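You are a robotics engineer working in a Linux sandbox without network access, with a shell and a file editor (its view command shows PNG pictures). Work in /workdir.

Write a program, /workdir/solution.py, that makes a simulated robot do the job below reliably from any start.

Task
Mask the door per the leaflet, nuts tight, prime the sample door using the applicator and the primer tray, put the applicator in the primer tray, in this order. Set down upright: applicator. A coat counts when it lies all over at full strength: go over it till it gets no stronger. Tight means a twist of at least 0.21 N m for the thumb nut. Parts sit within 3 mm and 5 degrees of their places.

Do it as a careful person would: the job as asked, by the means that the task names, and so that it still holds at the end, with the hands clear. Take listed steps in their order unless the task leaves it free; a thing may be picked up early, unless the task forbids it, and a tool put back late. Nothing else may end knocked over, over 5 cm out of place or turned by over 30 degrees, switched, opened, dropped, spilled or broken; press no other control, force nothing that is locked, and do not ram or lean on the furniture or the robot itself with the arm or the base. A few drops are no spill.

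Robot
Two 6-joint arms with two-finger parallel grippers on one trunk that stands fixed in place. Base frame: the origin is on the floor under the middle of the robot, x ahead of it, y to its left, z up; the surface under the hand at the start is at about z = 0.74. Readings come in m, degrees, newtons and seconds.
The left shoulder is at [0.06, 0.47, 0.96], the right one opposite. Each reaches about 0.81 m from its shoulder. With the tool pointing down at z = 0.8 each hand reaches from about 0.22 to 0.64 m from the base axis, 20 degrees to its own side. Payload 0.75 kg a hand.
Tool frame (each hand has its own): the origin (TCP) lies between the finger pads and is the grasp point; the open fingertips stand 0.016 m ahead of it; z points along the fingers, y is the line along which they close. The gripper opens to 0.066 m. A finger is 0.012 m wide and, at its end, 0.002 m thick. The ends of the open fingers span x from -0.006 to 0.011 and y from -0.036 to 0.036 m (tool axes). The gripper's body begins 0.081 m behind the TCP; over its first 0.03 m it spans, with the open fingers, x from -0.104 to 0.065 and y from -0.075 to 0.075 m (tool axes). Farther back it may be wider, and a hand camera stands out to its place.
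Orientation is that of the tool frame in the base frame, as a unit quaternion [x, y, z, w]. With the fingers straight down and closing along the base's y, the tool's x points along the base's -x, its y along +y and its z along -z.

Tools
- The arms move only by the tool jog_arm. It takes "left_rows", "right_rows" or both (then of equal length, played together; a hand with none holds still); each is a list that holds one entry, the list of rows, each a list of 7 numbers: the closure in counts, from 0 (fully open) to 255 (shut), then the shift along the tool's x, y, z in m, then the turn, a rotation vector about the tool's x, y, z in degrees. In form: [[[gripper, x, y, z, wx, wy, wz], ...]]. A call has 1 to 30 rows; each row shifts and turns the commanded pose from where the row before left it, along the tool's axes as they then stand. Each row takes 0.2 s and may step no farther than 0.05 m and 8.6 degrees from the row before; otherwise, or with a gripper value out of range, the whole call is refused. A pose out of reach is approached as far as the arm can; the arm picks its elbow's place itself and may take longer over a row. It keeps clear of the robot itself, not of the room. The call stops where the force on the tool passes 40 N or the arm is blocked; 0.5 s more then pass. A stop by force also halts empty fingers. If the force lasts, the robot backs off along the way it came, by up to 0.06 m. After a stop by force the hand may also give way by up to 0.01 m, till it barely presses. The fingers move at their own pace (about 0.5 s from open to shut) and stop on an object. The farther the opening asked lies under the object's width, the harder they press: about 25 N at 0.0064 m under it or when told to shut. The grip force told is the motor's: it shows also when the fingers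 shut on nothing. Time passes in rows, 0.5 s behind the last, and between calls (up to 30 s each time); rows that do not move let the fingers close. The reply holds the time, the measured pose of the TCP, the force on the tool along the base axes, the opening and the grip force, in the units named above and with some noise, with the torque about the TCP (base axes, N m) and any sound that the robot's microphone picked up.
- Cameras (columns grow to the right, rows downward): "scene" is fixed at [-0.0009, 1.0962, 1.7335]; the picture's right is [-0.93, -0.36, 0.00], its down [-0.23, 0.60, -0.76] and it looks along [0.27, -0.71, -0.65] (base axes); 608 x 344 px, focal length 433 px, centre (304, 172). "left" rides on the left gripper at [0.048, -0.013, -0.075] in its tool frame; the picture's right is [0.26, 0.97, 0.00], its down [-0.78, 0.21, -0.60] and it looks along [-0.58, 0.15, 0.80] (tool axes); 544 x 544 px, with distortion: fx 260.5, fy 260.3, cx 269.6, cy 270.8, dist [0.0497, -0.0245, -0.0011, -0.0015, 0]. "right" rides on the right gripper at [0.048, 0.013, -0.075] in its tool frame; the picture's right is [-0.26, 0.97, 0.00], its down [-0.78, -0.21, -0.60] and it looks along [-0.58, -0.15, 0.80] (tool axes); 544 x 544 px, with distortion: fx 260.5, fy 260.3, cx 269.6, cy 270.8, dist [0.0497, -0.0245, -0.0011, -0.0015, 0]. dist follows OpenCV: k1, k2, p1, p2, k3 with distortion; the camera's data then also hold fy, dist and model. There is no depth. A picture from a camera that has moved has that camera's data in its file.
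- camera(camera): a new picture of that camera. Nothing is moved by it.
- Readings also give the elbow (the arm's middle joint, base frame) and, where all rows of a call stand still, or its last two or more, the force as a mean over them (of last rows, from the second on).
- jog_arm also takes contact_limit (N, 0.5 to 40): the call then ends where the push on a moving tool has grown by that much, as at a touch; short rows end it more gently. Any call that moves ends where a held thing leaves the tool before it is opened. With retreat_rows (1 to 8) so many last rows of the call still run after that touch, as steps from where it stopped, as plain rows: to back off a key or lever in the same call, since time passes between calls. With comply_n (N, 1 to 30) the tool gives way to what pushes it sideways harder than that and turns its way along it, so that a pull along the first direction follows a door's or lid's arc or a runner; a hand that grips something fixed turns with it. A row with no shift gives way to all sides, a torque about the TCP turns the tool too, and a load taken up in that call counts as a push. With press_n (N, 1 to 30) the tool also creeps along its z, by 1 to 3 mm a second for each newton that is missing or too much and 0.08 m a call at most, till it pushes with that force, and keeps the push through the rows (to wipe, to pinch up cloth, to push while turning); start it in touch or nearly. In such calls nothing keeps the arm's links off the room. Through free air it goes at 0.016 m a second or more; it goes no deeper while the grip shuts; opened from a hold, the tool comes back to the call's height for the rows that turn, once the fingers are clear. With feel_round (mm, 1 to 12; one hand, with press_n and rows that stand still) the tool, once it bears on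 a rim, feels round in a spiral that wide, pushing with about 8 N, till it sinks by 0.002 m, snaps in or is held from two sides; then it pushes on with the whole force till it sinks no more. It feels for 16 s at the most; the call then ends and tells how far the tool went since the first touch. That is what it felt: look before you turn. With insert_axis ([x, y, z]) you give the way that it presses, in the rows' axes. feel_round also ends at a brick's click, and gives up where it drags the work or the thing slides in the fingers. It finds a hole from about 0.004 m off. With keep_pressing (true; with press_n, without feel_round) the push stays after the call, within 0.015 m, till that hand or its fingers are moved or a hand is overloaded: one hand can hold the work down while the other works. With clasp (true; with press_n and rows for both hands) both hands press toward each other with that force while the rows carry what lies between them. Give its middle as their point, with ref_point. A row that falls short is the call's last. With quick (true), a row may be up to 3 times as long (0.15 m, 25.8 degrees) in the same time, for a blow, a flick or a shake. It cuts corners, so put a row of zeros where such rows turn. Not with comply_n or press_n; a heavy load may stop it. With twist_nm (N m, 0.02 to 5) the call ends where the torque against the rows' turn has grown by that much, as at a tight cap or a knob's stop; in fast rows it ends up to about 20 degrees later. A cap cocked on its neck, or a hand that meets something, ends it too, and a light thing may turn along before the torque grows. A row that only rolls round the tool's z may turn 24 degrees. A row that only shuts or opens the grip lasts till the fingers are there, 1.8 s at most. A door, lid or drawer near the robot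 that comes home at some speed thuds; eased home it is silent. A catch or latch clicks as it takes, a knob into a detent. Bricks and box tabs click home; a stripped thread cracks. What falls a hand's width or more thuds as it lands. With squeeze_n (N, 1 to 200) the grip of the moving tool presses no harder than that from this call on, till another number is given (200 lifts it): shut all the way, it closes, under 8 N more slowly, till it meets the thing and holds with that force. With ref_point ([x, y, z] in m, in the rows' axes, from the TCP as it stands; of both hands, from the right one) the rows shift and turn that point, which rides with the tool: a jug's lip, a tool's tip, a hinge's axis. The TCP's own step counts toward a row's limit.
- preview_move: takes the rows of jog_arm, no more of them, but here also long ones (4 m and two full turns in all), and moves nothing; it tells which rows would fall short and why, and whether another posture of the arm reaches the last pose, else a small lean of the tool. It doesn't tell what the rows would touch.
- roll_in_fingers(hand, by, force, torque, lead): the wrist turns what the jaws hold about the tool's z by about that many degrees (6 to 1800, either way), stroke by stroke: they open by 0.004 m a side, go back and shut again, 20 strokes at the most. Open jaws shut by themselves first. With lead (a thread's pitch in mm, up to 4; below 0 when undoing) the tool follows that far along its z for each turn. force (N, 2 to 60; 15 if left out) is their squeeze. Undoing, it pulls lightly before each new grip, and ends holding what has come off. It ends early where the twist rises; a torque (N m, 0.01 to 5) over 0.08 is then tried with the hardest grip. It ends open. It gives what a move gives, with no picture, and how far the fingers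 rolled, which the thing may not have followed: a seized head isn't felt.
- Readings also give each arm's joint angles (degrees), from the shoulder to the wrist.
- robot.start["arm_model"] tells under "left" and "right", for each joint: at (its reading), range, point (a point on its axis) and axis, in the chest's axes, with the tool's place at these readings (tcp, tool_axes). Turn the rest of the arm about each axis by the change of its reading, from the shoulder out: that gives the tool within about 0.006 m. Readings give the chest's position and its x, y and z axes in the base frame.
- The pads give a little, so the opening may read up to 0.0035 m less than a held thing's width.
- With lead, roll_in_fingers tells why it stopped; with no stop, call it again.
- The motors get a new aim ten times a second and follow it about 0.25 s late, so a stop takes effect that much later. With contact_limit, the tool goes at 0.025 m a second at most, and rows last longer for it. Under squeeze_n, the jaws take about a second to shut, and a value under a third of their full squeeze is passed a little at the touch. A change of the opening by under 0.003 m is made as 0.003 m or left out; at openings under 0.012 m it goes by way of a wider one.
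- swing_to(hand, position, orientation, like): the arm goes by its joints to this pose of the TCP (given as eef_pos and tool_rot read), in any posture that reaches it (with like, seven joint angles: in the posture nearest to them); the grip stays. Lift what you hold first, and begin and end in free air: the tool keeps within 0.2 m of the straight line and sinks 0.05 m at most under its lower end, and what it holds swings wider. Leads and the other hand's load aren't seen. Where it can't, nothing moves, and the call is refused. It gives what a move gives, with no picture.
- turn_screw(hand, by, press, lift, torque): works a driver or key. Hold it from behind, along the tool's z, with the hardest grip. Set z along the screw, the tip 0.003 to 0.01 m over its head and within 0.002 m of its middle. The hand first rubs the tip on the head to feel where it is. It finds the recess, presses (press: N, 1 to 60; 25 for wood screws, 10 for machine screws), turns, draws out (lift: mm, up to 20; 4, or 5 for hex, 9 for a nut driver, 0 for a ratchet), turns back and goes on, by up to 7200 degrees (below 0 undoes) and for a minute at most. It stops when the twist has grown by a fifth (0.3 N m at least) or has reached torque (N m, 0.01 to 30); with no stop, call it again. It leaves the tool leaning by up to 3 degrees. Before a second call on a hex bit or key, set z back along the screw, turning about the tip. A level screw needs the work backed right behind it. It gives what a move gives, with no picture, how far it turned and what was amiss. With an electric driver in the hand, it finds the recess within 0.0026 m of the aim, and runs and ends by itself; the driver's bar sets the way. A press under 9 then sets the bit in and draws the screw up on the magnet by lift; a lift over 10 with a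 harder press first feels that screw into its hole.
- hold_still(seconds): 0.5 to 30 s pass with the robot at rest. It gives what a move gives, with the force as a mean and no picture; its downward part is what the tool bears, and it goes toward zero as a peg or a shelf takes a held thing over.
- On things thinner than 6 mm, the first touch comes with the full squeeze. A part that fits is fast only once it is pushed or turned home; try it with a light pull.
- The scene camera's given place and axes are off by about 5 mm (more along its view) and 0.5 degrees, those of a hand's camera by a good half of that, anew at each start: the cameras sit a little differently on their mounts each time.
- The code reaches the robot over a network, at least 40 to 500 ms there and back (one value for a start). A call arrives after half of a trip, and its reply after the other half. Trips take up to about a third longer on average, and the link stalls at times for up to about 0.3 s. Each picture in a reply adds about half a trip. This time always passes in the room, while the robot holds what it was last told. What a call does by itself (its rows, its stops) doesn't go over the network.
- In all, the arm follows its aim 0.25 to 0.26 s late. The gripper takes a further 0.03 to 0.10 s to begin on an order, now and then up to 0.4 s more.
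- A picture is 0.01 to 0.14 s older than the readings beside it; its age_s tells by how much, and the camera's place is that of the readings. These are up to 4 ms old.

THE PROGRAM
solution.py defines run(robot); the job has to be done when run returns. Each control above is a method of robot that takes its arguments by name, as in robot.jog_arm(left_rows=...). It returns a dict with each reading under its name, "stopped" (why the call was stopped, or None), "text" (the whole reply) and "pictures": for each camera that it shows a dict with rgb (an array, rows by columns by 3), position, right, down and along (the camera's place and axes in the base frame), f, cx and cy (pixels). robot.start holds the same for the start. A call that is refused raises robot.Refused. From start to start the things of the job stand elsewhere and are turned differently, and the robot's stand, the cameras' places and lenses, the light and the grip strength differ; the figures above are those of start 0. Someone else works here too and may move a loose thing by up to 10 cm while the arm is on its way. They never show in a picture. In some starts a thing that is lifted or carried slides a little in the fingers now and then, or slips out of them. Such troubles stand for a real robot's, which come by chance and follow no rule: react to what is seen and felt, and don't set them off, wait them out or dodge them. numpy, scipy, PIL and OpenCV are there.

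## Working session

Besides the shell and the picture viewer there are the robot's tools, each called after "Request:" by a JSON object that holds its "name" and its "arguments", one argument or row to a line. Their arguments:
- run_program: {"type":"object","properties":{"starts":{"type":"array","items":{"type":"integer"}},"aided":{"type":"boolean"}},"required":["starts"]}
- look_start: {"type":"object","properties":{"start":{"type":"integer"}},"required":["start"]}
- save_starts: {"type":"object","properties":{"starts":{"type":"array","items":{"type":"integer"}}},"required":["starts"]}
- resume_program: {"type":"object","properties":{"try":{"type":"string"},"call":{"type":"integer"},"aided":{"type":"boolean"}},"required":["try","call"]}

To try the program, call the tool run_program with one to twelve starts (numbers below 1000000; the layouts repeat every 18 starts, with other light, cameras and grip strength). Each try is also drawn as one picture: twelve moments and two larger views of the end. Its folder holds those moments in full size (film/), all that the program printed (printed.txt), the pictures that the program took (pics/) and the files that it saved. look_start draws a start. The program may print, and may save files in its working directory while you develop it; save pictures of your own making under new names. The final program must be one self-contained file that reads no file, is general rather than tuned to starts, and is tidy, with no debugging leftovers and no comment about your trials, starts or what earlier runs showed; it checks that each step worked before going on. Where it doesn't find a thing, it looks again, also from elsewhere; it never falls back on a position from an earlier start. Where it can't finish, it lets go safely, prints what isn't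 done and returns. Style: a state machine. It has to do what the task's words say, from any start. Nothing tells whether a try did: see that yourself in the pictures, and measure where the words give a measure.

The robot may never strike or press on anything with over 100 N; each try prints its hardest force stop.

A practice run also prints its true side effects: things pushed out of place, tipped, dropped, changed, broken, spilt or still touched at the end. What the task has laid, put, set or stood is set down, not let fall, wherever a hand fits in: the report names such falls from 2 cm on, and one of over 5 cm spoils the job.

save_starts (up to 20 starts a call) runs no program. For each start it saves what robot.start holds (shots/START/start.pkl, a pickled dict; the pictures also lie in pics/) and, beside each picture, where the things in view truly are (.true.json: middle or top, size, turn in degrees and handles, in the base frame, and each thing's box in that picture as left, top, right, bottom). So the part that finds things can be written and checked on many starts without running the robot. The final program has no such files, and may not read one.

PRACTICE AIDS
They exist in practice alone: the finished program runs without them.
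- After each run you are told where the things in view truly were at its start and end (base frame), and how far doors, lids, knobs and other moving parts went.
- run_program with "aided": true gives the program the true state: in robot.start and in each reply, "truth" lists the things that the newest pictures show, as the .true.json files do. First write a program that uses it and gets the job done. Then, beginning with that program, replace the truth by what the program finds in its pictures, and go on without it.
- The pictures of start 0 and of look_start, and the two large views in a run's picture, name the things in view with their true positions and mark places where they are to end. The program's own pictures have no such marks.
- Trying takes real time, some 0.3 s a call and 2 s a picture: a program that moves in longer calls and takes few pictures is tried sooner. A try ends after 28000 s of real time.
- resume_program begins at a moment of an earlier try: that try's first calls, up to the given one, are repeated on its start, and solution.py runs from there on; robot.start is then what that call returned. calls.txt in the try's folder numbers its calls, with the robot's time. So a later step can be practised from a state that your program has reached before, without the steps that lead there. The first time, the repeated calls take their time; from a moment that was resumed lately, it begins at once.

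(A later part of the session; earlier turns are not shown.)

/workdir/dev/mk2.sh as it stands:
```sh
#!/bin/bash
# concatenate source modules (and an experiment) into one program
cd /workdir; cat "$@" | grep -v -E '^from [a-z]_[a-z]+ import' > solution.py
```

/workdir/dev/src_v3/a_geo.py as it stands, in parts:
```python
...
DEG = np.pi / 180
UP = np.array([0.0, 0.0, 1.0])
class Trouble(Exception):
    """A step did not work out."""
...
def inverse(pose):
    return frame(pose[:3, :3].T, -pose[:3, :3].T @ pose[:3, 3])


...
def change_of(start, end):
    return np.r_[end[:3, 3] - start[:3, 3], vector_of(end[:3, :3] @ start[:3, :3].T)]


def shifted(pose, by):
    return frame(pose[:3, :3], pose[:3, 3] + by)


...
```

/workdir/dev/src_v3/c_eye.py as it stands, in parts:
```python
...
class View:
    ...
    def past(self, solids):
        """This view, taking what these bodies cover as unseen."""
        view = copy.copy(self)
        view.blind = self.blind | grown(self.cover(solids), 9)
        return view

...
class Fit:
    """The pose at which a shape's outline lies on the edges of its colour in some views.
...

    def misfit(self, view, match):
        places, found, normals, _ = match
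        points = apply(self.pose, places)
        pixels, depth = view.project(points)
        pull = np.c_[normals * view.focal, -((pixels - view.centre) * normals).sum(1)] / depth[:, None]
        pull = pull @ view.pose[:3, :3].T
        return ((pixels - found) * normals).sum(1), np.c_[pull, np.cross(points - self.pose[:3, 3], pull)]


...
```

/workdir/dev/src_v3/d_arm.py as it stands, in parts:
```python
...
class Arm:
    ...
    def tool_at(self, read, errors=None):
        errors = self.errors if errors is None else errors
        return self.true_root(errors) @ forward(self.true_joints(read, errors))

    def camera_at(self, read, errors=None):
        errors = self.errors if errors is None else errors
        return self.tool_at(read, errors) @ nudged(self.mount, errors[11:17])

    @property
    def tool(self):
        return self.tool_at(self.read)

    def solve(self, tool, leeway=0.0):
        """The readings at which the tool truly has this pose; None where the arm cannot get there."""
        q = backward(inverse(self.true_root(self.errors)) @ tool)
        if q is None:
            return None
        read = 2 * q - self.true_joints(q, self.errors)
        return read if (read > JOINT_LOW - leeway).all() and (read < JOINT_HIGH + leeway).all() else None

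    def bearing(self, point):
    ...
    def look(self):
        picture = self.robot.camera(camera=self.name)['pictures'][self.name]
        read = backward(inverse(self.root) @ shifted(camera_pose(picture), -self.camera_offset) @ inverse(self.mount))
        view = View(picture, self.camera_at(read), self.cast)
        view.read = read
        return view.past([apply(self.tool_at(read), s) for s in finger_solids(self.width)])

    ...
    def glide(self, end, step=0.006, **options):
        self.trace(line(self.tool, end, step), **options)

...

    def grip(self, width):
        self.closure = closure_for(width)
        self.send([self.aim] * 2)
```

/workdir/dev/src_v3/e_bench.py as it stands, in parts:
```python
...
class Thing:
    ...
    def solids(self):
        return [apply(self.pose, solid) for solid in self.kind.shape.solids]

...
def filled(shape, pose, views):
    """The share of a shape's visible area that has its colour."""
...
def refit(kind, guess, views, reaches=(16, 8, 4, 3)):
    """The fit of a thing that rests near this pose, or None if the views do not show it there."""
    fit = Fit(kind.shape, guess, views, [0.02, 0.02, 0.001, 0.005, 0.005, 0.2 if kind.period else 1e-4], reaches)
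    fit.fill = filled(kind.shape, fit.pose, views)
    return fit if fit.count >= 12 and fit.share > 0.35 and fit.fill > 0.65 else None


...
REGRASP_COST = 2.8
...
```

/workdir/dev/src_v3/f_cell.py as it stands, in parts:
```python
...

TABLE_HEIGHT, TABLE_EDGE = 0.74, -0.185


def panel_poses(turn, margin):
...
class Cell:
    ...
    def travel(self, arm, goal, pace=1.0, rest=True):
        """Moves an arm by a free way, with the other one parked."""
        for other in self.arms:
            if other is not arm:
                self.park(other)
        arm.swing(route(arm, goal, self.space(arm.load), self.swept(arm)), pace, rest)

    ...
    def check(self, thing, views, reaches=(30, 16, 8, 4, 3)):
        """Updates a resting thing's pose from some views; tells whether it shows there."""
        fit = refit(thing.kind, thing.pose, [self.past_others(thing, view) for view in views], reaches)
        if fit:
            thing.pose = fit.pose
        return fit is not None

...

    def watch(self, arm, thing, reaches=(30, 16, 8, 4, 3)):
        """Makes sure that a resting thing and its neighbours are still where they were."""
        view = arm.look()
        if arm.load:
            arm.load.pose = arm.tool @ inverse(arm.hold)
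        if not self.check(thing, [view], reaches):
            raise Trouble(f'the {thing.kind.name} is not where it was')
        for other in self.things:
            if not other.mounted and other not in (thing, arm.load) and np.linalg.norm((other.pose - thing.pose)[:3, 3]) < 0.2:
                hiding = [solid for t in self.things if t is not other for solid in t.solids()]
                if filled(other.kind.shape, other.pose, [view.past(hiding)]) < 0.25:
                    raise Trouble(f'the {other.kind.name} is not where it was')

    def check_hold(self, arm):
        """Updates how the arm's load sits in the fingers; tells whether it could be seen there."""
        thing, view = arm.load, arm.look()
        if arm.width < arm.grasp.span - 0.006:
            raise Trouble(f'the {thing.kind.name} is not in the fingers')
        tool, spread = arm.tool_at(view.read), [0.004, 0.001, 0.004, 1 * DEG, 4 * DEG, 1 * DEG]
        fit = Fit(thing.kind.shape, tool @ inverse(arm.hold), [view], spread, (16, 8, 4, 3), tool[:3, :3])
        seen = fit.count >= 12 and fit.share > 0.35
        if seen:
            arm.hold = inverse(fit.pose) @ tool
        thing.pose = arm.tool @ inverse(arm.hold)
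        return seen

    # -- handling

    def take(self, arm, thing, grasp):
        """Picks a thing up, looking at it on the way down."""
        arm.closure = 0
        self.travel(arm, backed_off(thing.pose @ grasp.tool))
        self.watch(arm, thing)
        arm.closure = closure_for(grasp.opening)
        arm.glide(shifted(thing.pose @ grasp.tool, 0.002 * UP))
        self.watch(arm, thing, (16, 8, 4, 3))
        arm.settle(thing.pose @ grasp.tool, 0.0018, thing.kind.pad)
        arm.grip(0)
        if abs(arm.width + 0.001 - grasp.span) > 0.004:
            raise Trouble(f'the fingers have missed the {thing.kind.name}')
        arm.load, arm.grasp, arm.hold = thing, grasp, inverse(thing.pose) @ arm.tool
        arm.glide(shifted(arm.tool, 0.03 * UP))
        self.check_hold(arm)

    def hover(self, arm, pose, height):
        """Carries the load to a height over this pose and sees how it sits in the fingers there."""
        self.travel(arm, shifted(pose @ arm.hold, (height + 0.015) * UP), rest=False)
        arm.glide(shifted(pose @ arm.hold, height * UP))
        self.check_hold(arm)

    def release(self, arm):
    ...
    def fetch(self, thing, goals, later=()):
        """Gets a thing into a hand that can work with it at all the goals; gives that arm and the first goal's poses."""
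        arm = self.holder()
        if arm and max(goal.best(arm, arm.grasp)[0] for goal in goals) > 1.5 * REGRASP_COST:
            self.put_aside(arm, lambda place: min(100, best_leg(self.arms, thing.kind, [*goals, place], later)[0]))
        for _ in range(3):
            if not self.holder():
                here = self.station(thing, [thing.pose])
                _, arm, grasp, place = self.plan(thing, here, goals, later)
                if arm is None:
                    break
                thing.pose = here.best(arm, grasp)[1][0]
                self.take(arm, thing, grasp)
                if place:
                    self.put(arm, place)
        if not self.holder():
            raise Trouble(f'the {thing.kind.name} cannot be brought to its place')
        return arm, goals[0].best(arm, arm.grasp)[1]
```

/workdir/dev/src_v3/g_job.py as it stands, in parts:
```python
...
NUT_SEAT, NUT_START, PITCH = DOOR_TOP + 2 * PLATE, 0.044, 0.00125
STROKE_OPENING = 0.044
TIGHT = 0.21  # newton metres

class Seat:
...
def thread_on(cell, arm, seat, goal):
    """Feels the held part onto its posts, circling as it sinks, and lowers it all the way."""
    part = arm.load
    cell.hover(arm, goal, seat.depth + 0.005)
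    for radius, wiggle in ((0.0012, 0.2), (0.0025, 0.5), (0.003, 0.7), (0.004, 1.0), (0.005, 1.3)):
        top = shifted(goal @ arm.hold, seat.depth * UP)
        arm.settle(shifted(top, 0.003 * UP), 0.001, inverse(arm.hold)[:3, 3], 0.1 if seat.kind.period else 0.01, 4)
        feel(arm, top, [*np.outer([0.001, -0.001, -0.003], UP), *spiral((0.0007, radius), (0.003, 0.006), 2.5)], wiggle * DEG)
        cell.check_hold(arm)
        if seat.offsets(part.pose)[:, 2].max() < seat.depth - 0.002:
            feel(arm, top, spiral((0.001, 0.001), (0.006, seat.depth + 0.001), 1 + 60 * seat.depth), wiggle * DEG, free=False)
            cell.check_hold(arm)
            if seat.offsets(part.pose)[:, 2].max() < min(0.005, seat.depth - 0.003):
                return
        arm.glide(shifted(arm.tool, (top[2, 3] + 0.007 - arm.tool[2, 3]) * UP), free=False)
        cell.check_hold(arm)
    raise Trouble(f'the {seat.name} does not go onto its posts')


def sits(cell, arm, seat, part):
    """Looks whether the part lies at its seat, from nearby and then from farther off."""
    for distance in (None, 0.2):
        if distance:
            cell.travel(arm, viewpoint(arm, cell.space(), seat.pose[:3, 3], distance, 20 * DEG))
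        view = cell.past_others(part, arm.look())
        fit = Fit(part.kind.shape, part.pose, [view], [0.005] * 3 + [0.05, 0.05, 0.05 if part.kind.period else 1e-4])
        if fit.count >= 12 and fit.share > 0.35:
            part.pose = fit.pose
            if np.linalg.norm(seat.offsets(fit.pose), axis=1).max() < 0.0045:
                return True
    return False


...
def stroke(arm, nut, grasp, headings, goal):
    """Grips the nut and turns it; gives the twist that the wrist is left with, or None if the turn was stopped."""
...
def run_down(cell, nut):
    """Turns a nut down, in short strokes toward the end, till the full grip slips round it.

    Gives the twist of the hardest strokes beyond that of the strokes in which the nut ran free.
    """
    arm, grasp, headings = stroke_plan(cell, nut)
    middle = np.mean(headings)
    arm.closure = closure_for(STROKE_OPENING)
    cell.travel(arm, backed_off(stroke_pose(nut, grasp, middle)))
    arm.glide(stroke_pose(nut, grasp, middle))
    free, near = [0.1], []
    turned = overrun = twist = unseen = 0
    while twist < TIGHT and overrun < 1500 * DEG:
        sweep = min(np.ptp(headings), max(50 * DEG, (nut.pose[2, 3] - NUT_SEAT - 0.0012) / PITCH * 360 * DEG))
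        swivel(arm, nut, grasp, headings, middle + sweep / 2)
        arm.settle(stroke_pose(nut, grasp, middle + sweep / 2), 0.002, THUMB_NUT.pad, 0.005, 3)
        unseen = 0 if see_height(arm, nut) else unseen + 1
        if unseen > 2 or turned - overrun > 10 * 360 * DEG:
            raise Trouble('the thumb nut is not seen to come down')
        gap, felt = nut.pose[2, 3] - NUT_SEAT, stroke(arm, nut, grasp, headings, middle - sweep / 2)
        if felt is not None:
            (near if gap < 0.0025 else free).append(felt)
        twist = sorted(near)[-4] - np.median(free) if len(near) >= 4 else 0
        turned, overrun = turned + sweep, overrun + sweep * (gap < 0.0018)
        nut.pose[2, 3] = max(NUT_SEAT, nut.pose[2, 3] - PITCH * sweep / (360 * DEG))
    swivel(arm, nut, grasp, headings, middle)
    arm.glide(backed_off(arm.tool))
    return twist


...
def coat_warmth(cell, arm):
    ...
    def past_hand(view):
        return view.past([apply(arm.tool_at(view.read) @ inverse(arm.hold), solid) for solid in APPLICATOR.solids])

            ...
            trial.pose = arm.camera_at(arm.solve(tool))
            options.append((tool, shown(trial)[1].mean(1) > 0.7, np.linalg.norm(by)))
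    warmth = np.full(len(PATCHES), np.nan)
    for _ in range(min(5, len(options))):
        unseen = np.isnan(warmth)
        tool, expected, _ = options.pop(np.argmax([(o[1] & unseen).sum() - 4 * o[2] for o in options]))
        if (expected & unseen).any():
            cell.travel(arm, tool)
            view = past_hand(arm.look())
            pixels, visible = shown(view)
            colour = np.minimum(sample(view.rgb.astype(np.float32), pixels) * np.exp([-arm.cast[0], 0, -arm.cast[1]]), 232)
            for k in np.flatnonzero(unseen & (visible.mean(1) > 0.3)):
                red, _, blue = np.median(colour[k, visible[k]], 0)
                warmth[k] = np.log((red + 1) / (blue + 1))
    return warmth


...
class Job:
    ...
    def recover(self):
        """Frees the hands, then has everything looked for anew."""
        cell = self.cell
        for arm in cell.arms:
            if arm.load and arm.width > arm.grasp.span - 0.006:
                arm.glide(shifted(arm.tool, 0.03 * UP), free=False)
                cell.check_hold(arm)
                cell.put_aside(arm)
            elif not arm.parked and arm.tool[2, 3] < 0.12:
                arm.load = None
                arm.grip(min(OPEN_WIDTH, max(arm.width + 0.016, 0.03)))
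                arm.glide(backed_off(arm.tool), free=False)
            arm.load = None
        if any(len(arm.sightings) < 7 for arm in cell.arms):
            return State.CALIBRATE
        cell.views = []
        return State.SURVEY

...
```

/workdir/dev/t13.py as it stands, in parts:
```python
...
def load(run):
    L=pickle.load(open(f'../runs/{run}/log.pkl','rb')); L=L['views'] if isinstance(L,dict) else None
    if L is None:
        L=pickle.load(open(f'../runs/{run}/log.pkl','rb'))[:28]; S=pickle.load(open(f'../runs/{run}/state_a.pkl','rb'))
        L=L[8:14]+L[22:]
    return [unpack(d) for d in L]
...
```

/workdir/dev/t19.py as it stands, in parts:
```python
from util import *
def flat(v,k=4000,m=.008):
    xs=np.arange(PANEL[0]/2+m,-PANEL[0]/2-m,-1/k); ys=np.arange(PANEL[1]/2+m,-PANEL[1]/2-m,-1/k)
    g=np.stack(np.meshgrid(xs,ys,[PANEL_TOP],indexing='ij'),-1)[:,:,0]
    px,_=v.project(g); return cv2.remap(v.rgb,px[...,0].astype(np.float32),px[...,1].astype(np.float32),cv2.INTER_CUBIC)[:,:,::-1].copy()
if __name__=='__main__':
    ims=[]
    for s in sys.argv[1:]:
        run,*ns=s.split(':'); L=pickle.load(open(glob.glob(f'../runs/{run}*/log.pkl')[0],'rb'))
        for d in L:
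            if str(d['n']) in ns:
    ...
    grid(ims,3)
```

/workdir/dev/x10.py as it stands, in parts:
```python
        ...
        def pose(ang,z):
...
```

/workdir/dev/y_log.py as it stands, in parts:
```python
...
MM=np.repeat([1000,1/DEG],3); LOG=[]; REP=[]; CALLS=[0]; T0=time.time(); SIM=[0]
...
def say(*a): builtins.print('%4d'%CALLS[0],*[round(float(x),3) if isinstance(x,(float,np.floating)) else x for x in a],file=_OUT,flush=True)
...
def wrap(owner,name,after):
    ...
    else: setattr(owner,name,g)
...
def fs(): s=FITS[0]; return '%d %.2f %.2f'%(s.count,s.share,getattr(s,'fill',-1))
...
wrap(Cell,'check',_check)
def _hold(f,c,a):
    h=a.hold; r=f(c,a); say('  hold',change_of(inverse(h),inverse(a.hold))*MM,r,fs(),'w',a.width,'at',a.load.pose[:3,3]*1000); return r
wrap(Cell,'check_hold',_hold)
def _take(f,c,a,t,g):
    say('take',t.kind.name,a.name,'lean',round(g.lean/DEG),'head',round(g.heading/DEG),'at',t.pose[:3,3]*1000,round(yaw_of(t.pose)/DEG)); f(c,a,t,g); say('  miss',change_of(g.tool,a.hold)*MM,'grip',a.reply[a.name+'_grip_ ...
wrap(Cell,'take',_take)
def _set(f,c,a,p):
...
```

```bash
cd /workdir; python3 - <<'E'
import re
def sub(path, old, new, n=1):
    s=open(path).read(); assert s.count(old)>=1,(path,old); 
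    if n==1: assert s.count(old)==1,(path,old,s.count(old))
    open(path,'w').write(s.replace(old,new))
f='src/f_cell.py'
s=open(f).read()
a=s.index('    def watch(self'); b=s.index('    # -- handling')
s=s[:a]+'''    def look(self, arm):
        """A view from the hand. It also tells how a load sits in the fingers, in which it may have slid down."""
        thing, view = arm.load, arm.look()
        if thing:
            if not arm.holding:
                raise Trouble(f'the {thing.kind.name} is not in the fingers')
            tool, best = arm.tool_at(view.read), None
            for slide in (0, 0.007, 0.014, 0.021):
                fit = Fit(thing.kind.shape, shifted(tool @ inverse(arm.hold), -slide * UP), [view],
                          [0.004, 0.001, 0.004, 1 * DEG, 4 * DEG, 1 * DEG], axes=tool[:3, :3])
                if best is None or fit.count > 1.2 * best.count + 2:
                    best = fit
                if best.share > 0.7:
                    break
            if best.sound:
                arm.hold = inverse(best.pose) @ tool
            thing.pose = arm.tool @ inverse(arm.hold)
        return view

    def watch(self, arm, thing, reaches=(30, 16, 8, 4, 3)):
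        """Makes sure that a resting thing and its neighbours are still where they were."""
        view = self.look(arm)
        if not self.check(thing, [view], reaches):
            raise Trouble(f'the {thing.kind.name} is not where it was')
        for other in self.things:
            if not other.mounted and other not in (thing, arm.load) and np.linalg.norm((other.pose - thing.pose)[:3, 3]) < 0.2:
                hiding = [solid for t in self.things if t is not other for solid in t.solids()]
                if filled(other.kind.shape, other.pose, [view.past(hiding)]) < 0.25:
                    raise Trouble(f'the {other.kind.name} is not where it was')

'''+s[b:]
open(f,'w').write(s)
sub(f,'''        self.travel(arm, shifted(pose @ arm.hold, (height + 0.015) * UP), rest=False)
        arm.glide(shifted(pose @ arm.hold, height * UP))
        self.check_hold(arm)''','''        self.travel(arm, shifted(pose @ arm.hold, (height + 0.015) * UP), rest=False)
        self.look(arm)
        arm.glide(shifted(pose @ arm.hold, height * UP))
        self.look(arm)''')
sub(f,'self.check_hold(arm)','self.look(arm)',0)
sub(f,'''        if arm and max(goal.best(arm, arm.grasp)[0] for goal in goals) > 1.5 * REGRASP_COST:''',
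'''        if arm and (np.linalg.norm((arm.hold - arm.grasp.tool)[:3, 3]) > LONGEST_SLIDE or
                    max(goal.best(arm, arm.grasp)[0] for goal in goals) > 1.5 * REGRASP_COST):''')
sub(f,"TABLE_HEIGHT, TABLE_EDGE = 0.74, -0.185\n","TABLE_HEIGHT, TABLE_EDGE = 0.74, -0.185\nLONGEST_SLIDE = 0.012  # in the fingers, before a thing is gripped anew\n")
g='src/g_job.py'
sub(g,'cell.check_hold(arm)','cell.look(arm)',0)
sub(g,"        if fit.count >= 12 and fit.share > 0.35:\n","        if fit.sound:\n")
sub(g,'''    seen = fit.count >= 12 and fit.share > 0.35
    if seen:
        nut.pose[2, 3] = fit.pose[2, 3]
    return seen''','''    if fit.sound:
        nut.pose[2, 3] = fit.pose[2, 3]
    return fit.sound''')
sub(g,"view = past_hand(arm.look())","view = past_hand(cell.look(arm))")
sub(g,"if arm.load and arm.width > arm.grasp.span - 0.006:","if arm.holding:")
sub(g,'''        gap, felt = nut.pose[2, 3] - NUT_SEAT, stroke(arm, nut, grasp, headings, middle - sweep / 2)
''','''        short = min(KNURL, sweep / 2) * (len(near) % 3) / 3  # the twist of a slipping grip swells with each knurl
        gap, felt = nut.pose[2, 3] - NUT_SEAT, stroke(arm, nut, grasp, headings, middle - sweep / 2 + short)
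''')
sub(g,"sorted(near)[-4] - np.median(free) if len(near) >= 4 else 0","sorted(near)[-3] - np.median(free) if len(near) >= 3 else 0")
sub(g,"STROKE_OPENING = 0.044\n","STROKE_OPENING, KNURL = 0.044, 18 * DEG\n")
sub('src/e_bench.py',"return fit if fit.count >= 12 and fit.share > 0.35 and fit.fill > 0.65 else None","return fit if fit.sound and fit.fill > 0.65 else None")
sub('src/c_eye.py','''    def misfit(self, view, match):''','''    @property
    def sound(self):
        return self.count >= 12 and self.share > 0.35

    def misfit(self, view, match):''')
sub('src/d_arm.py','''    def grip(self, width):''','''    @property
    def holding(self):
        return self.load is not None and self.width > self.grasp.span - 0.006

    def grip(self, width):''')
y='dev/y_log.py'
s=open(y).read()
a=s.index('def _hold'); b=s.index('def _take')
s=s[:a]+'''def _hold(f,c,a):
    h=a.hold; r=f(c,a)
    if a.load: say('  hold',change_of(inverse(h),inverse(a.hold))*MM,h is not a.hold,fs(),'w',a.width,'at',a.load.pose[:3,3]*1000)
    return r
wrap(Cell,'look',_hold)
'''+s[b:]
open(y,'w').write(s)
E
grep -n "check_hold" src/*.py dev/y_log.py; grep -A45 "TIGHTEN" runs/025_start6/out.txt | grep stroke | head -90 | cut -c1-120
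```

```text
 191   strokes right 42 87 -3
 196   stroke z 44.6 43 0.83 -1.00 turn 90 drift [-0.44  0.68  0.57] twist -0.193 w 0.026
 201   stroke z 44.5 40 0.78 -1.00 turn 89 drift [ 1.22 -0.85  0.31] twist 0.025 w 0.026
 205   stroke z 43.9 42 0.81 -1.00 turn 90 drift [-1.27  0.81 -0.41] twist -0.201 w 0.026
 208   stroke z 43.5 41 0.79 -1.00 turn 90 drift [0.56 0.18 0.14] twist -0.184 w 0.026
 212   stroke z 43.4 41 0.79 -1.00 turn 90 drift [-1.28  1.    0.09] twist -0.137 w 0.026
 215   stroke z 43.1 42 0.81 -1.00 turn 90 drift [ 0.64 -0.07  0.44] twist -0.093 w 0.026
 218   stroke z 42.9 43 0.83 -1.00 turn 89 drift [-0.68  1.92  0.22] twist 0.049 w 0.026
 221   stroke z 42.5 44 0.85 -1.00 turn 90 drift [-0.41  1.74  0.4 ] twist -0.092 w 0.026
 225   stroke z 42.2 41 0.80 -1.00 turn 88 drift [ 1.55 -0.44  0.65] twist -0.014 w 0.026
 228   stroke z 41.6 42 0.81 -1.00 turn 89 drift [-0.18  0.94  0.38] twist 0.022 w 0.026
 231   stroke z 41.6 43 0.83 -1.00 turn 89 drift [-1.2   1.87  0.21] twist 0.053 w 0.026
 237   stroke z 41.3 41 0.82 -1.00 turn 89 drift [-0.17  2.54 -0.43] twist -0.027 w 0.026
 240   stroke z 41.0 40 0.77 -1.00 turn 90 drift [0.59 0.64 0.14] twist -0.051 w 0.026
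 244   stroke z 40.6 43 0.83 -1.00 turn 90 drift [0.85 0.1  0.27] twist -0.217 w 0.026
 247   stroke z 40.3 42 0.81 -1.00 turn 90 drift [0.62 0.21 0.22] twist -0.201 w 0.026
 250   stroke z 40.1 43 0.83 -1.00 turn 90 drift [-1.35  1.42  0.1 ] twist -0.151 w 0.026
 253   stroke z 39.7 45 0.87 -1.00 turn 90 drift [-0.94  1.3   0.08] twist -0.05 w 0.026
 257   stroke z 39.1 44 0.85 -1.00 turn 90 drift [ 0.99 -0.19  0.27] twist 0.032 w 0.026
 260   stroke z 38.8 43 0.84 -1.00 turn 90 drift [1.   0.61 0.16] twist -0.095 w 0.026
 263   stroke z 38.6 44 0.85 -1.00 turn 89 drift [-0.89  1.07 -0.41] twist -0.006 w 0.026
 266   stroke z 38.4 43 0.83 -1.00 turn 89 drift [ 1.03 -0.95 -0.14] twist -0.103 w 0.026
 269   stroke z 37.9 44 0.85 -1.00 turn 90 drift [-0.52  1.22  0.09] twist -0.166 w 0.026
 272   stroke z 37.5 45 0.87 -1.00 turn 89 drift [1.05 0.03 0.89] twist -0.07 w 0.026
 275   stroke z 37.3 41 0.79 -1.00 turn 50 drift [-0.17  0.47  0.04] twist -0.311 w 0.027
 279   stroke z 37.2 43 0.83 -1.00 turn 48 drift [-0.67  0.92  0.37] twist -0.161 w 0.026
 284   stroke z 37.1 41 0.79 -1.00 turn 49 drift [-0.1   0.18 -0.06] twist 0.162 w 0.026
 287   stroke z 37.1 40 0.77 -1.00 turn 49 drift [0.38 1.   0.41] twist 0.073 w 0.026
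 291   stroke z 36.7 42 0.81 -1.00 turn 50 drift [1.33 0.33 0.38] twist -0.058 w 0.026
 294   stroke z 37.1 43 0.83 -1.00 turn 50 drift [ 1.71 -0.51  0.44] twist 0.012 w 0.026
 299   stroke z 36.9 43 0.83 -1.00 turn 49 drift [-0.55 -1.01  0.24] twist -0.07 w 0.026
 302   stroke z 36.8 41 0.79 -1.00 turn 49 drift [-0.85  0.91  0.4 ] twist -0.009 w 0.026
 305   stroke z 36.8 41 0.79 -1.00 turn 49 drift [0.1  1.99 0.16] twist -0.074 w 0.027
 309   stroke z 37.0 43 0.83 -1.00 turn 50 drift [-0.24 -0.2   1.28] twist -0.02 w 0.027
 312   stroke z 37.1 40 0.78 -1.00 turn 50 drift [ 1.26 -0.59  1.06] twist 0.003 w 0.027
 315   stroke z 36.8 41 0.79 -1.00 turn 50 drift [2.53 0.01 0.64] twist 0.048 w 0.027
 319   stroke z 37.1 41 0.79 -1.00 turn 49 drift [-0.07  0.    0.79] twist 0.028 w 0.027
 324   stroke z 36.8 41 0.79 -1.00 turn 49 drift [-0.43  0.38  0.68] twist 0.053 w 0.027
 327   stroke z 36.9 42 0.81 -1.00 turn 49 drift [-0.35 -0.15  0.52] twist -0.013 w 0.027
 331   stroke z 36.7 43 0.83 -1.00 turn 49 drift [-0.74  0.68  0.57] twist 0.003 w 0.027
 334   stroke z 36.8 41 0.79 -1.00 turn 49 drift [-0.87 -0.93  0.65] twist -0.028 w 0.027
 338   stroke z 37.0 41 0.79 -1.00 turn 49 drift [-0.51  0.55  0.6 ] twist 0.118 w 0.027
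 341   stroke z 36.8 42 0.81 -1.00 turn 49 drift [ 0.16 -0.96  0.79] twist 0.053 w 0.027
 345   stroke z 36.9 42 0.81 -1.00 turn 49 drift [-2.02  1.24 -0.08] twist 0.117 w 0.027
 375   strokes left 0 45 -165
 382   stroke z 43.9 38 0.90 -1.00 turn -151 drift [ 1.19 -0.11 -0.7 ] twist 0.08 w 0.027
 386   stroke z 43.4 38 0.86 -1.00 turn -150 drift [ 0.76 -0.02 -0.51] twist 0.07 w 0.027
 390   stroke z 42.7 37 0.88 -1.00 turn -150 drift [ 0.78  1.75 -0.52] twist 0.052 w 0.027
 394   stroke z 41.8 38 0.88 -1.00 turn -151 drift [ 1.35  2.21 -1.2 ] twist 0.042 w 0.027
 398   stroke z 41.1 37 0.90 -1.00 turn -150 drift [-0.07  1.69 -0.93] twist 0.058 w 0.027
 403   stroke z 40.2 37 0.90 -1.00 turn -150 drift [ 0.11  1.81 -1.12] twist 0.02 w 0.027
 407   stroke z 39.5 38 0.88 -1.00 turn -150 drift [-0.64 -0.17 -0.85] twist 0.119 w 0.027
 411   stroke z 39.0 39 0.91 -1.00 turn -150 drift [ 0.01  0.46 -0.59] twist 0.06 w 0.027
 415   stroke z 38.0 37 0.90 -1.00 turn -150 drift [-1.44  1.15 -1.03] twist 0.089 w 0.026
 418   stroke z 37.7 38 0.90 -1.00 turn 50 drift [-0.76 -0.09 -0.02] twist 0.071 w 0.027
 422   stroke z 37.7 40 0.93 -1.00 turn 88 drift [ 1.31  1.13 -0.3 ] twist -0.009 w 0.026
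 425   stroke z 37.2 39 0.91 -1.00 turn 56 drift [ 0.07  0.29 -0.08] twist 0.041 w 0.027
 428   stroke z 36.7 36 0.86 -1.00 turn 50 drift [ 0.67  0.9  -0.16] twist 0.061 w 0.026
 432   stroke z 37.1 41 0.95 -1.00 turn 49 drift [ 0.02  0.21 -0.02] twist 0.2 w 0.026
 436   stroke z 36.5 37 0.88 -1.00 turn 49 drift [0.37 0.98 0.  ] twist 0.42 w 0.027
 440   stroke z 36.7 41 0.98 -1.00 turn 48 drift [ 0.66  1.13 -0.91] twist 0.399 w 0.027
 444   stroke z 36.6 39 0.91 -1.00 turn 48 drift [-0.65  3.11 -0.58] twist 0.66 w 0.026
 448   stroke z 36.6 36 0.86 -1.00 turn 47 drift [0.96 4.51 0.14] twist 0.55 w 0.026
```

```bash
cd /workdir; ls -lt dev | head -12; cat dev/p2.py dev/p3.py dev/t29.py
```

```text
total 4744
-rw-r--r-- 1 agent agent    5629 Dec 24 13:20 y_log.py
-rw-r--r-- 1 agent agent     862 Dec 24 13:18 t31.py
drwxr-xr-x 2 agent agent    4096 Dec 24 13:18 src_v3
-rw-r--r-- 1 agent agent     738 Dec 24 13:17 t30.py
-rw-r--r-- 1 agent agent    1429 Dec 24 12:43 off.py
drwxr-xr-x 2 agent agent    4096 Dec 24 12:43 src_v2
-rw-r--r-- 1 agent agent     521 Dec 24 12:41 t29.py
-rw-r--r-- 1 agent agent     532 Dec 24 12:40 t28.py
-rw-r--r-- 1 agent agent    1748 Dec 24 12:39 t27.py
-rw-r--r-- 1 agent agent    1143 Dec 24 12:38 t26.py
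-rw-r--r-- 1 agent agent     648 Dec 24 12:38 t25.py
from util import *
from g_job import *
from lay import layout
KN={k.name:k for k in KINDS}
class Rb: pass
def world(s):
    L=layout(s); d=[t for t in L if t['name']=='sample door'][0]; c=Cell.__new__(Cell); c.base=inverse(frame(at=(*d['centre'][:2],.74)))
    r=Rb(); r.start=pickle.load(open(f'../shots/{s}/start.pkl','rb')); c.arms=[Arm(r,h,c.base) for h in('left','right')]
    c.things=[Thing(KN[t['name']],frame(rot_z((t['yaw']+(90 if t['name']=='end shield' else 0))*DEG),(*apply(c.base,t['centre'])[:2],0))) for t in L if t['name'] in KN]
    c.fixed=fixed_boxes(c.base); lf=[t for t in L if t['name']=='leaflet']
    x,y,yaw=(*apply(c.base,lf[0]['centre'])[:2],lf[0]['yaw']+90) if lf else (.32,-.03,0)
    c.leaflet=[(frame(rot_z(yaw*DEG),(x,y,0))@frame(rot_y(27*DEG),(-.09,0,0)),(-0.012, -0.23, 0), (0.1, 0.23, 0.31))]
    def take(arm,thing,grasp): arm.load,arm.grasp=thing,grasp; out.append('%s%d/%d'%(arm.name[0].upper(),round(grasp.lean/DEG),round(grasp.heading/DEG)))
    def put(arm,st):
        cost,(p,*_)=st.best(arm,arm.grasp); arm.load.pose=p; arm.load=None; out.append('>(%.2f %.2f %.3f %d; %.1f)'%(*p[:3,3],yaw_of(p)/DEG,cost))
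    c.take,c.put=take,put
    return c
if __name__=='__main__':
  for s in map(int,sys.argv[1:]) if sys.argv[1:] else range(18):
    out=[]; c=world(s); t0=time.time(); j=Job(None); j.cell=c
    try:
      for seat in j.seats:
        if not c.loose(seat.kind): continue
        plans={p:(best_leg(c.arms,seat.kind,[c.station(p,[q]) for q in (p.pose,seat.pose)])[0],np.linalg.norm((p.pose-seat.pose)[:3,3])) for p in c.loose(seat.kind)}; part=min(plans,key=plans.get); out.append('| %s %.1f'%(seat.name[0]+seat.kind.name[0],plans[part][0]))
        arm,(goal,)=c.fetch(part,[c.station(part,[seat.pose])]); arm.load=None; seat.part,part.pose,part.mounted=part,goal.copy(),True
      out.append('\n    ')
      for seat in j.seats[4:]:
        if seat.part: a,g,h=stroke_plan(c,seat.part); out.append('| turn %s%d %d'%(a.name[0],round(g.lean/DEG),round((h[0]-h[-1])/DEG)))
      ap=j.the(PAD_TOOL); panel=c.station(ap,[pose for turn in np.arange(6) * 30 * DEG for pose in panel_poses(turn, 0.007)])
      out.append('| dip'); st=j.tray_station(); a,_=c.fetch(ap,[st,panel],[wipe_station(c,ap)]); ap.wet=True; out.append('%.1f'%st.best(a,a.grasp)[0])
      out.append('| wipe'); st=wipe_station(c,ap); a,_=c.fetch(ap,[st],[j.tray_station()]); out.append('%.1f'%st.best(a,a.grasp)[0])
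      out.append('| stow'); st=j.tray_station(); a,_=c.fetch(ap,[st]); out.append('%.1f'%st.best(a,a.grasp)[0])
    except Trouble as e: out.append('!!! %s'%e)
    print(s,*out,'%.0fs'%(time.time()-t0),flush=True)
from p2 import *
for s in (0,8,3):
    out=[]; c=world(s); j=Job(None); c.things=[Thing(seat.kind,seat.pose.copy()) for seat in j.seats]; nut=c.things[4]; space=c.space(nut); hand=hand_points(.044)
    for arm in c.arms:
        for lean in (38,42,46,50,54,58):
            g=Grasp(THUMB_NUT,0,lean*DEG,.0277,0); row=[]
            for h in range(60,-61,-10):
                tool=stroke_pose(nut,g,heading_to(arm,nut.pose[:3,3])+h*DEG); low=shifted(tool,-.008*UP); q=arm.solve(low,15*DEG)
                row.append('%3s/%2d'%('--' if q is None else round(q[2]/DEG),min(30,space.clearance(low,hand)*1000)))
            print(s,arm.name[0],lean,*row)
from t19 import *
ims=[]
for run in ('020_start15','021_start15'):
    L=pickle.load(open(f'../runs/{run}/log.pkl','rb'))
    for i,d in enumerate(L):
        im=flat(unpack(d),2200); f=cv2.GaussianBlur(im.astype(np.float32),(0,0),2)+1; w=np.log(f[...,2]/f[...,0])-d['cast'][0]+d['cast'][1]
        c=cv2.applyColorMap(np.clip((w+.05)/.45*255,0,255).astype(np.uint8),cv2.COLORMAP_TURBO)
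        cv2.putText(im,run[:3]+' '+str(i)+d['arm'][0],(5,18),0,.6,(0,255,255)); ims+=[np.vstack([im,c])]
grid(ims,5); print(len(ims))
```

```bash
cd /workdir; dev/mk2.sh src/[a-g]_*.py dev/y_log.py; python3 -m pyflakes solution.py 2>&1 | head; python3 -c "
import ast;ast.parse(open('solution.py').read())"; cd dev; timeout 200 python3 p2.py 6
```

```text
python3.13: No module named pyflakes
Traceback (most recent call last):
  File "/workdir/dev/p2.py", line 31, in <module>
    out.append('| wipe'); st=wipe_station(c,ap); a,_=c.fetch(ap,[st],[j.tray_station()]); out.append('%.1f'%st.best(a,a.grasp)[0])
                                                     ~~~~~~~^^^^^^^^^^^^^^^^^^^^^^^^^^^^
  File "/workdir/src/f_cell.py", line 264, in fetch
    if arm and (np.linalg.norm((arm.hold - arm.grasp.tool)[:3, 3]) > LONGEST_SLIDE or
                                ~~~~~~~~~^~~~~~~~~~~~~~~~
TypeError: unsupported operand type(s) for -: 'NoneType' and 'float'
```

Request:
{"name": "run_program", "arguments": {
  "starts": [20,23,29,30,34,35,36,37,44,51,42,49]
}}

```text
start 20: the program ran to its end; ended at 1561 s after 549 calls; force stops 0; side effects: none; picture: runs/026_start20/film.png
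truly, at the start (base frame, m): end shield middle [0.425, 0.319, 0.75], turned -92.0 degrees; side shield middle [0.384, 0.418, 0.751], turned -1.0 degrees; end shield middle [0.348, -0.057, 0.75], turned -80.0 degrees; side shield middle [0.382, 0.622, 0.751], turned 29.0 degrees; thumb nut middle [0.386, -0.304, 0.754], turned -116.0 degrees; thumb nut middle [0.668, -0.171, 0.754], turned -67.0 degrees; applicator middle [0.28, -0.173, 0.769], turned 23.0 degrees; sample door middle [0.395, 0.13, 0.761], turned -90.0 degrees; primer tray middle [0.485, -0.185, 0.749], turned -90.0 degrees; mask tray top [0.485, -0.185, 0.744], turned -90.0 degrees; leaflet middle [0.689, 0.13, 0.873], turned -95.0 degrees
truly, at the end (base frame, m): end shield middle [0.395, 0.229, 0.781], turned -90.0 degrees; side shield middle [0.311, 0.129, 0.781], turned 90.0 degrees; end shield middle [0.395, 0.03, 0.781], turned -90.0 degrees; side shield middle [0.478, 0.129, 0.781], turned -90.0 degrees; thumb nut middle [0.503, 0.13, 0.79], turned 79.0 degrees; thumb nut middle [0.287, 0.13, 0.79], turned -47.0 degrees; applicator middle [0.489, -0.184, 0.779], turned 150.0 degrees; sample door middle [0.395, 0.13, 0.761], turned -90.0 degrees; primer tray middle [0.485, -0.185, 0.749], turned -90.0 degrees
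mount: the end shield is not where it was
mount: the fingers have missed the end shield
mount: the fingers have missed the end shield
the far thumb nut is down and resists with 0.21 N m
the near thumb nut is down and resists with 0.25 N m

start 23: the program ran to its end; ended at 1566 s after 501 calls; force stops 0; side effects: none; picture: runs/026_start23/film.png
truly, at the start (base frame, m): end shield middle [0.453, 0.376, 0.75], turned -91.0 degrees; side shield middle [0.464, 0.466, 0.751], turned -3.0 degrees; end shield middle [0.461, -0.054, 0.75], turned -68.0 degrees; side shield middle [0.543, 0.618, 0.751], turned 11.0 degrees; thumb nut middle [0.303, -0.249, 0.754], turned -176.0 degrees; thumb nut middle [0.456, -0.168, 0.754], turned -111.0 degrees; applicator middle [0.29, 0.005, 0.769], turned -81.0 degrees; sample door middle [0.445, 0.18, 0.761], turned -90.0 degrees; primer tray middle [0.421, -0.289, 0.749], turned -142.0 degrees; mask tray top [0.421, -0.289, 0.744], turned -142.0 degrees
truly, at the end (base frame, m): end shield middle [0.446, 0.279, 0.781], turned -90.0 degrees; side shield middle [0.529, 0.179, 0.781], turned -90.0 degrees; end shield middle [0.444, 0.08, 0.781], turned 90.0 degrees; side shield middle [0.362, 0.179, 0.781], turned 90.0 degrees; thumb nut middle [0.337, 0.18, 0.79], turned 75.0 degrees; thumb nut middle [0.553, 0.18, 0.79], turned -135.0 degrees; applicator middle [0.423, -0.286, 0.779], turned -82.0 degrees; sample door middle [0.445, 0.18, 0.761], turned -90.0 degrees; primer tray middle [0.421, -0.289, 0.749], turned -142.0 degrees; mask tray top [0.421, -0.289, 0.744], turned -142.0 degrees
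the far thumb nut is down and resists with 0.31 N m
the near thumb nut is down and resists with 0.31 N m

start 29: the program ran to its end; ended at 1652 s after 525 calls; force stops 2, the hardest at 40 N; side effects: none; picture: runs/026_start29/film.png
truly, at the start (base frame, m): end shield middle [0.499, 0.224, 0.75], turned -97.0 degrees; side shield middle [0.552, 0.329, 0.751], turned 2.0 degrees; end shield middle [0.461, -0.17, 0.75], turned -101.0 degrees; side shield middle [0.583, 0.531, 0.751], turned -2.0 degrees; thumb nut middle [0.603, -0.262, 0.754], turned 112.0 degrees; thumb nut middle [0.607, -0.381, 0.754], turned 3.0 degrees; applicator middle [0.362, -0.284, 0.769], turned -123.0 degrees; sample door middle [0.495, 0.03, 0.761], turned -90.0 degrees; primer tray middle [0.489, -0.316, 0.749], turned 88.0 degrees; mask tray top [0.489, -0.316, 0.744], turned 88.0 degrees
truly, at the end (base frame, m): side shield middle [0.578, 0.03, 0.781], turned -90.0 degrees; end shield middle [0.495, -0.07, 0.781], turned -90.0 degrees; side shield middle [0.412, 0.029, 0.781], turned 90.0 degrees; thumb nut middle [0.387, 0.03, 0.79], turned 124.0 degrees; thumb nut middle [0.603, 0.03, 0.79], turned -60.0 degrees; applicator middle [0.492, -0.316, 0.779], turned 101.0 degrees; sample door middle [0.495, 0.03, 0.761], turned -90.0 degrees; primer tray middle [0.489, -0.316, 0.749], turned 88.0 degrees; mask tray top [0.489, -0.316, 0.744], turned 88.0 degrees
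the far thumb nut is down and resists with 0.31 N m
the near thumb nut is down and resists with 0.33 N m

start 30: the program ran to its end; ended at 1442 s after 455 calls; force stops 0; side effects: none; picture: runs/026_start30/film.png
truly, at the start (base frame, m): end shield middle [0.459, 0.318, 0.75], turned -94.0 degrees; side shield middle [0.477, 0.415, 0.751], turned 4.0 degrees; end shield middle [0.448, -0.094, 0.75], turned -90.0 degrees; side shield middle [0.496, 0.605, 0.751], turned 50.0 degrees; thumb nut middle [0.274, 0.035, 0.754], turned -19.0 degrees; thumb nut middle [0.327, -0.023, 0.754], turned -165.0 degrees; applicator middle [0.352, -0.206, 0.769], turned 38.0 degrees; sample door middle [0.445, 0.13, 0.761], turned -90.0 degrees; primer tray middle [0.431, -0.313, 0.749], turned 91.0 degrees; mask tray top [0.431, -0.313, 0.744], turned 91.0 degrees
truly, at the end (base frame, m): end shield middle [0.445, 0.229, 0.781], turned -90.0 degrees; side shield middle [0.361, 0.129, 0.781], turned 90.0 degrees; end shield middle [0.445, 0.03, 0.781], turned -90.0 degrees; side shield middle [0.529, 0.129, 0.781], turned -90.0 degrees; thumb nut middle [0.553, 0.13, 0.79], turned 58.0 degrees; thumb nut middle [0.337, 0.13, 0.79], turned 113.0 degrees; applicator middle [0.435, -0.313, 0.779], turned 105.0 degrees; sample door middle [0.445, 0.13, 0.761], turned -90.0 degrees; primer tray middle [0.432, -0.313, 0.749], turned 91.0 degrees; mask tray top [0.432, -0.313, 0.744], turned 91.0 degrees
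the far thumb nut is down and resists with 0.29 N m
the near thumb nut is down and resists with 0.23 N m

start 34: the program ran to its end; ended at 1577 s after 508 calls; force stops 1, the hardest at 40 N; side effects: none; picture: runs/026_start34/film.png
truly, at the start (base frame, m): end shield middle [0.378, 0.206, 0.75], turned 97.0 degrees; side shield middle [0.426, 0.313, 0.751], turned 4.0 degrees; end shield middle [0.425, -0.162, 0.75], turned -84.0 degrees; side shield middle [0.392, 0.498, 0.751], turned 47.0 degrees; thumb nut middle [0.388, -0.273, 0.754], turned 26.0 degrees; thumb nut middle [0.348, -0.398, 0.754], turned 167.0 degrees; applicator middle [0.24, -0.158, 0.769], turned -26.0 degrees; sample door middle [0.395, 0.03, 0.761], turned -90.0 degrees; primer tray middle [0.499, -0.289, 0.749], turned -117.0 degrees; mask tray top [0.499, -0.289, 0.744], turned -117.0 degrees; leaflet middle [0.694, 0.044, 0.873], turned -96.0 degrees
truly, at the end (base frame, m): end shield middle [0.394, 0.129, 0.781], turned 90.0 degrees; side shield middle [0.479, 0.03, 0.781], turned -90.0 degrees; end shield middle [0.395, -0.07, 0.781], turned -90.0 degrees; side shield middle [0.312, 0.029, 0.781], turned 90.0 degrees; thumb nut middle [0.503, 0.03, 0.79], turned 92.0 degrees; thumb nut middle [0.287, 0.03, 0.79], turned 33.0 degrees; applicator middle [0.501, -0.287, 0.779], turned -87.0 degrees; sample door middle [0.395, 0.03, 0.761], turned -90.0 degrees; primer tray middle [0.499, -0.289, 0.749], turned -117.0 degrees; mask tray top [0.499, -0.289, 0.744], turned -117.0 degrees
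mount: the side shield is not where it was
mount: the left arm was stopped: stopped in row 20 (left hand): the force on the tool passed its limit at 40 N (the readings are from after the stop); the commanded pose is now the measured one
the far thumb nut is down and resists with 0.23 N m
the near thumb nut is down and resists with 0.21 N m

start 35: the simulator could not run this start; take another

start 36: the program ran to its end; ended at 1600 s after 566 calls; force stops 0; side effects: none; picture: runs/026_start36/film.png
truly, at the start (base frame, m): end shield middle [0.543, 0.163, 0.75], turned -96.0 degrees; side shield middle [0.487, 0.269, 0.751], turned 2.0 degrees; end shield middle [0.571, -0.238, 0.75], turned 97.0 degrees; side shield middle [0.445, 0.459, 0.751], turned 103.0 degrees; thumb nut middle [0.608, -0.453, 0.754], turned -11.0 degrees; thumb nut middle [0.522, -0.396, 0.754], turned -41.0 degrees; applicator middle [0.334, -0.049, 0.769], turned 97.0 degrees; sample door middle [0.495, -0.02, 0.761], turned -90.0 degrees; primer tray middle [0.356, -0.283, 0.749], turned 86.0 degrees; mask tray top [0.356, -0.283, 0.744], turned 86.0 degrees
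truly, at the end (base frame, m): end shield middle [0.494, 0.081, 0.781], turned -90.0 degrees; side shield middle [0.578, -0.02, 0.781], turned -90.0 degrees; end shield middle [0.495, -0.12, 0.781], turned 90.0 degrees; side shield middle [0.412, -0.021, 0.781], turned 90.0 degrees; thumb nut middle [0.387, -0.02, 0.79], turned -32.0 degrees; thumb nut middle [0.603, -0.02, 0.79], turned 34.0 degrees; applicator middle [0.358, -0.28, 0.779], turned -154.0 degrees; sample door middle [0.495, -0.02, 0.761], turned -90.0 degrees; primer tray middle [0.357, -0.283, 0.749], turned 86.0 degrees; mask tray top [0.357, -0.283, 0.744], turned 86.0 degrees
mount: the side shield is not where it was
the far thumb nut is down and resists with 0.25 N m
the near thumb nut is down and resists with 0.26 N m

start 37: the simulator could not run this start; take another

start 44: the program ran to its end; ended at 1685 s after 532 calls; force stops 2, the hardest at 40 N; side effects: none; picture: runs/026_start44/film.png
truly, at the start (base frame, m): end shield middle [0.58, 0.229, 0.75], turned -92.0 degrees; side shield middle [0.443, 0.337, 0.751], turned 8.0 degrees; end shield middle [0.478, -0.176, 0.75], turned -82.0 degrees; side shield middle [0.514, 0.522, 0.751], turned -176.0 degrees; thumb nut middle [0.404, -0.412, 0.754], turned -160.0 degrees; thumb nut middle [0.462, -0.271, 0.754], turned -46.0 degrees; applicator middle [0.497, -0.4, 0.769], turned -87.0 degrees; sample door middle [0.495, 0.03, 0.761], turned -90.0 degrees; primer tray middle [0.655, -0.4, 0.749], turned 41.0 degrees; mask tray top [0.655, -0.4, 0.744], turned 41.0 degrees
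truly, at the end (base frame, m): end shield middle [0.495, 0.13, 0.781], turned -90.0 degrees; side shield middle [0.578, 0.029, 0.781], turned -90.0 degrees; end shield middle [0.495, -0.07, 0.781], turned -90.0 degrees; side shield middle [0.412, 0.029, 0.781], turned 90.0 degrees; thumb nut middle [0.387, 0.03, 0.79], turned -34.0 degrees; thumb nut middle [0.603, 0.03, 0.79], turned 6.0 degrees; applicator middle [0.658, -0.401, 0.779], turned -139.0 degrees; sample door middle [0.495, 0.03, 0.761], turned -90.0 degrees; primer tray middle [0.655, -0.4, 0.749], turned 41.0 degrees; mask tray top [0.655, -0.4, 0.744], turned 41.0 degrees
the far thumb nut is down and resists with 0.23 N m
the near thumb nut is down and resists with 0.22 N m

start 51: the simulator could not run this start; take another

start 42: the program ran to its end; ended at 1626 s after 566 calls; force stops 1, the hardest at 40 N; side effects: none; picture: runs/026_start42/film.png
truly, at the start (base frame, m): end shield middle [0.433, 0.186, 0.75], turned -90.0 degrees; side shield middle [0.416, 0.311, 0.751], turned -164.0 degrees; end shield middle [0.489, -0.215, 0.75], turned -92.0 degrees; side shield middle [0.457, 0.487, 0.751], turned -23.0 degrees; thumb nut middle [0.275, -0.035, 0.754], turned -79.0 degrees; thumb nut middle [0.319, -0.178, 0.754], turned 54.0 degrees; applicator middle [0.372, -0.415, 0.769], turned 8.0 degrees; sample door middle [0.445, -0.02, 0.761], turned -90.0 degrees; primer tray middle [0.742, -0.313, 0.749], turned -95.0 degrees; mask tray top [0.742, -0.313, 0.744], turned -95.0 degrees; leaflet middle [0.71, 0.089, 0.873], turned -81.0 degrees
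truly, at the end (base frame, m): end shield middle [0.445, 0.079, 0.781], turned -90.0 degrees; side shield middle [0.529, -0.021, 0.781], turned -90.0 degrees; end shield middle [0.444, -0.121, 0.781], turned -90.0 degrees; side shield middle [0.362, -0.021, 0.781], turned 90.0 degrees; thumb nut middle [0.337, -0.02, 0.79], turned 101.0 degrees; thumb nut middle [0.553, -0.02, 0.79], turned -67.0 degrees; applicator middle [0.748, -0.312, 0.779], turned -79.0 degrees; sample door middle [0.445, -0.02, 0.761], turned -90.0 degrees; primer tray middle [0.742, -0.313, 0.749], turned -95.0 degrees; mask tray top [0.742, -0.313, 0.744], turned -95.0 degrees
mount: the left arm was stopped: stopped in row 4 (left hand): the force on the tool passed its limit at 40 N (the readings are from after the stop); the commanded pose is now the measured one
the far thumb nut is down and resists with 0.18 N m
the near thumb nut is down and resists with 0.22 N m

start 49: the program ran to its end; ended at 1816 s after 580 calls; force stops 1, the hardest at 40 N; side effects: none; picture: runs/026_start49/film.png
truly, at the start (base frame, m): end shield middle [0.434, 0.273, 0.75], turned 81.0 degrees; side shield middle [0.414, 0.38, 0.751], turned -2.0 degrees; end shield middle [0.428, -0.134, 0.75], turned -96.0 degrees; side shield middle [0.403, 0.553, 0.751], turned -34.0 degrees; thumb nut middle [0.27, -0.325, 0.754], turned 170.0 degrees; thumb nut middle [0.534, -0.212, 0.754], turned -130.0 degrees; applicator middle [0.544, -0.316, 0.769], turned 135.0 degrees; sample door middle [0.445, 0.08, 0.761], turned -90.0 degrees; primer tray middle [0.407, -0.361, 0.749], turned 106.0 degrees; mask tray top [0.407, -0.361, 0.744], turned 106.0 degrees; leaflet middle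 [0.715, 0.092, 0.873], turned -81.0 degrees
truly, at the end (base frame, m): end shield middle [0.444, 0.179, 0.781], turned 90.0 degrees; side shield middle [0.362, 0.079, 0.781], turned 90.0 degrees; end shield middle [0.445, -0.02, 0.781], turned -90.0 degrees; side shield middle [0.529, 0.079, 0.781], turned -90.0 degrees; thumb nut middle [0.337, 0.08, 0.79], turned 0.0 degrees; thumb nut middle [0.553, 0.08, 0.79], turned -117.0 degrees; applicator middle [0.41, -0.36, 0.779], turned -44.0 degrees; sample door middle [0.445, 0.08, 0.761], turned -90.0 degrees; primer tray middle [0.408, -0.361, 0.749], turned 106.0 degrees; mask tray top [0.408, -0.361, 0.744], turned 106.0 degrees
mount: the far side shield does not go onto its posts
recover: the side shield is not where it was
mount: the side shield is not where it was
the far thumb nut is down and resists with 0.24 N m
the near thumb nut is down and resists with 0.25 N m
```

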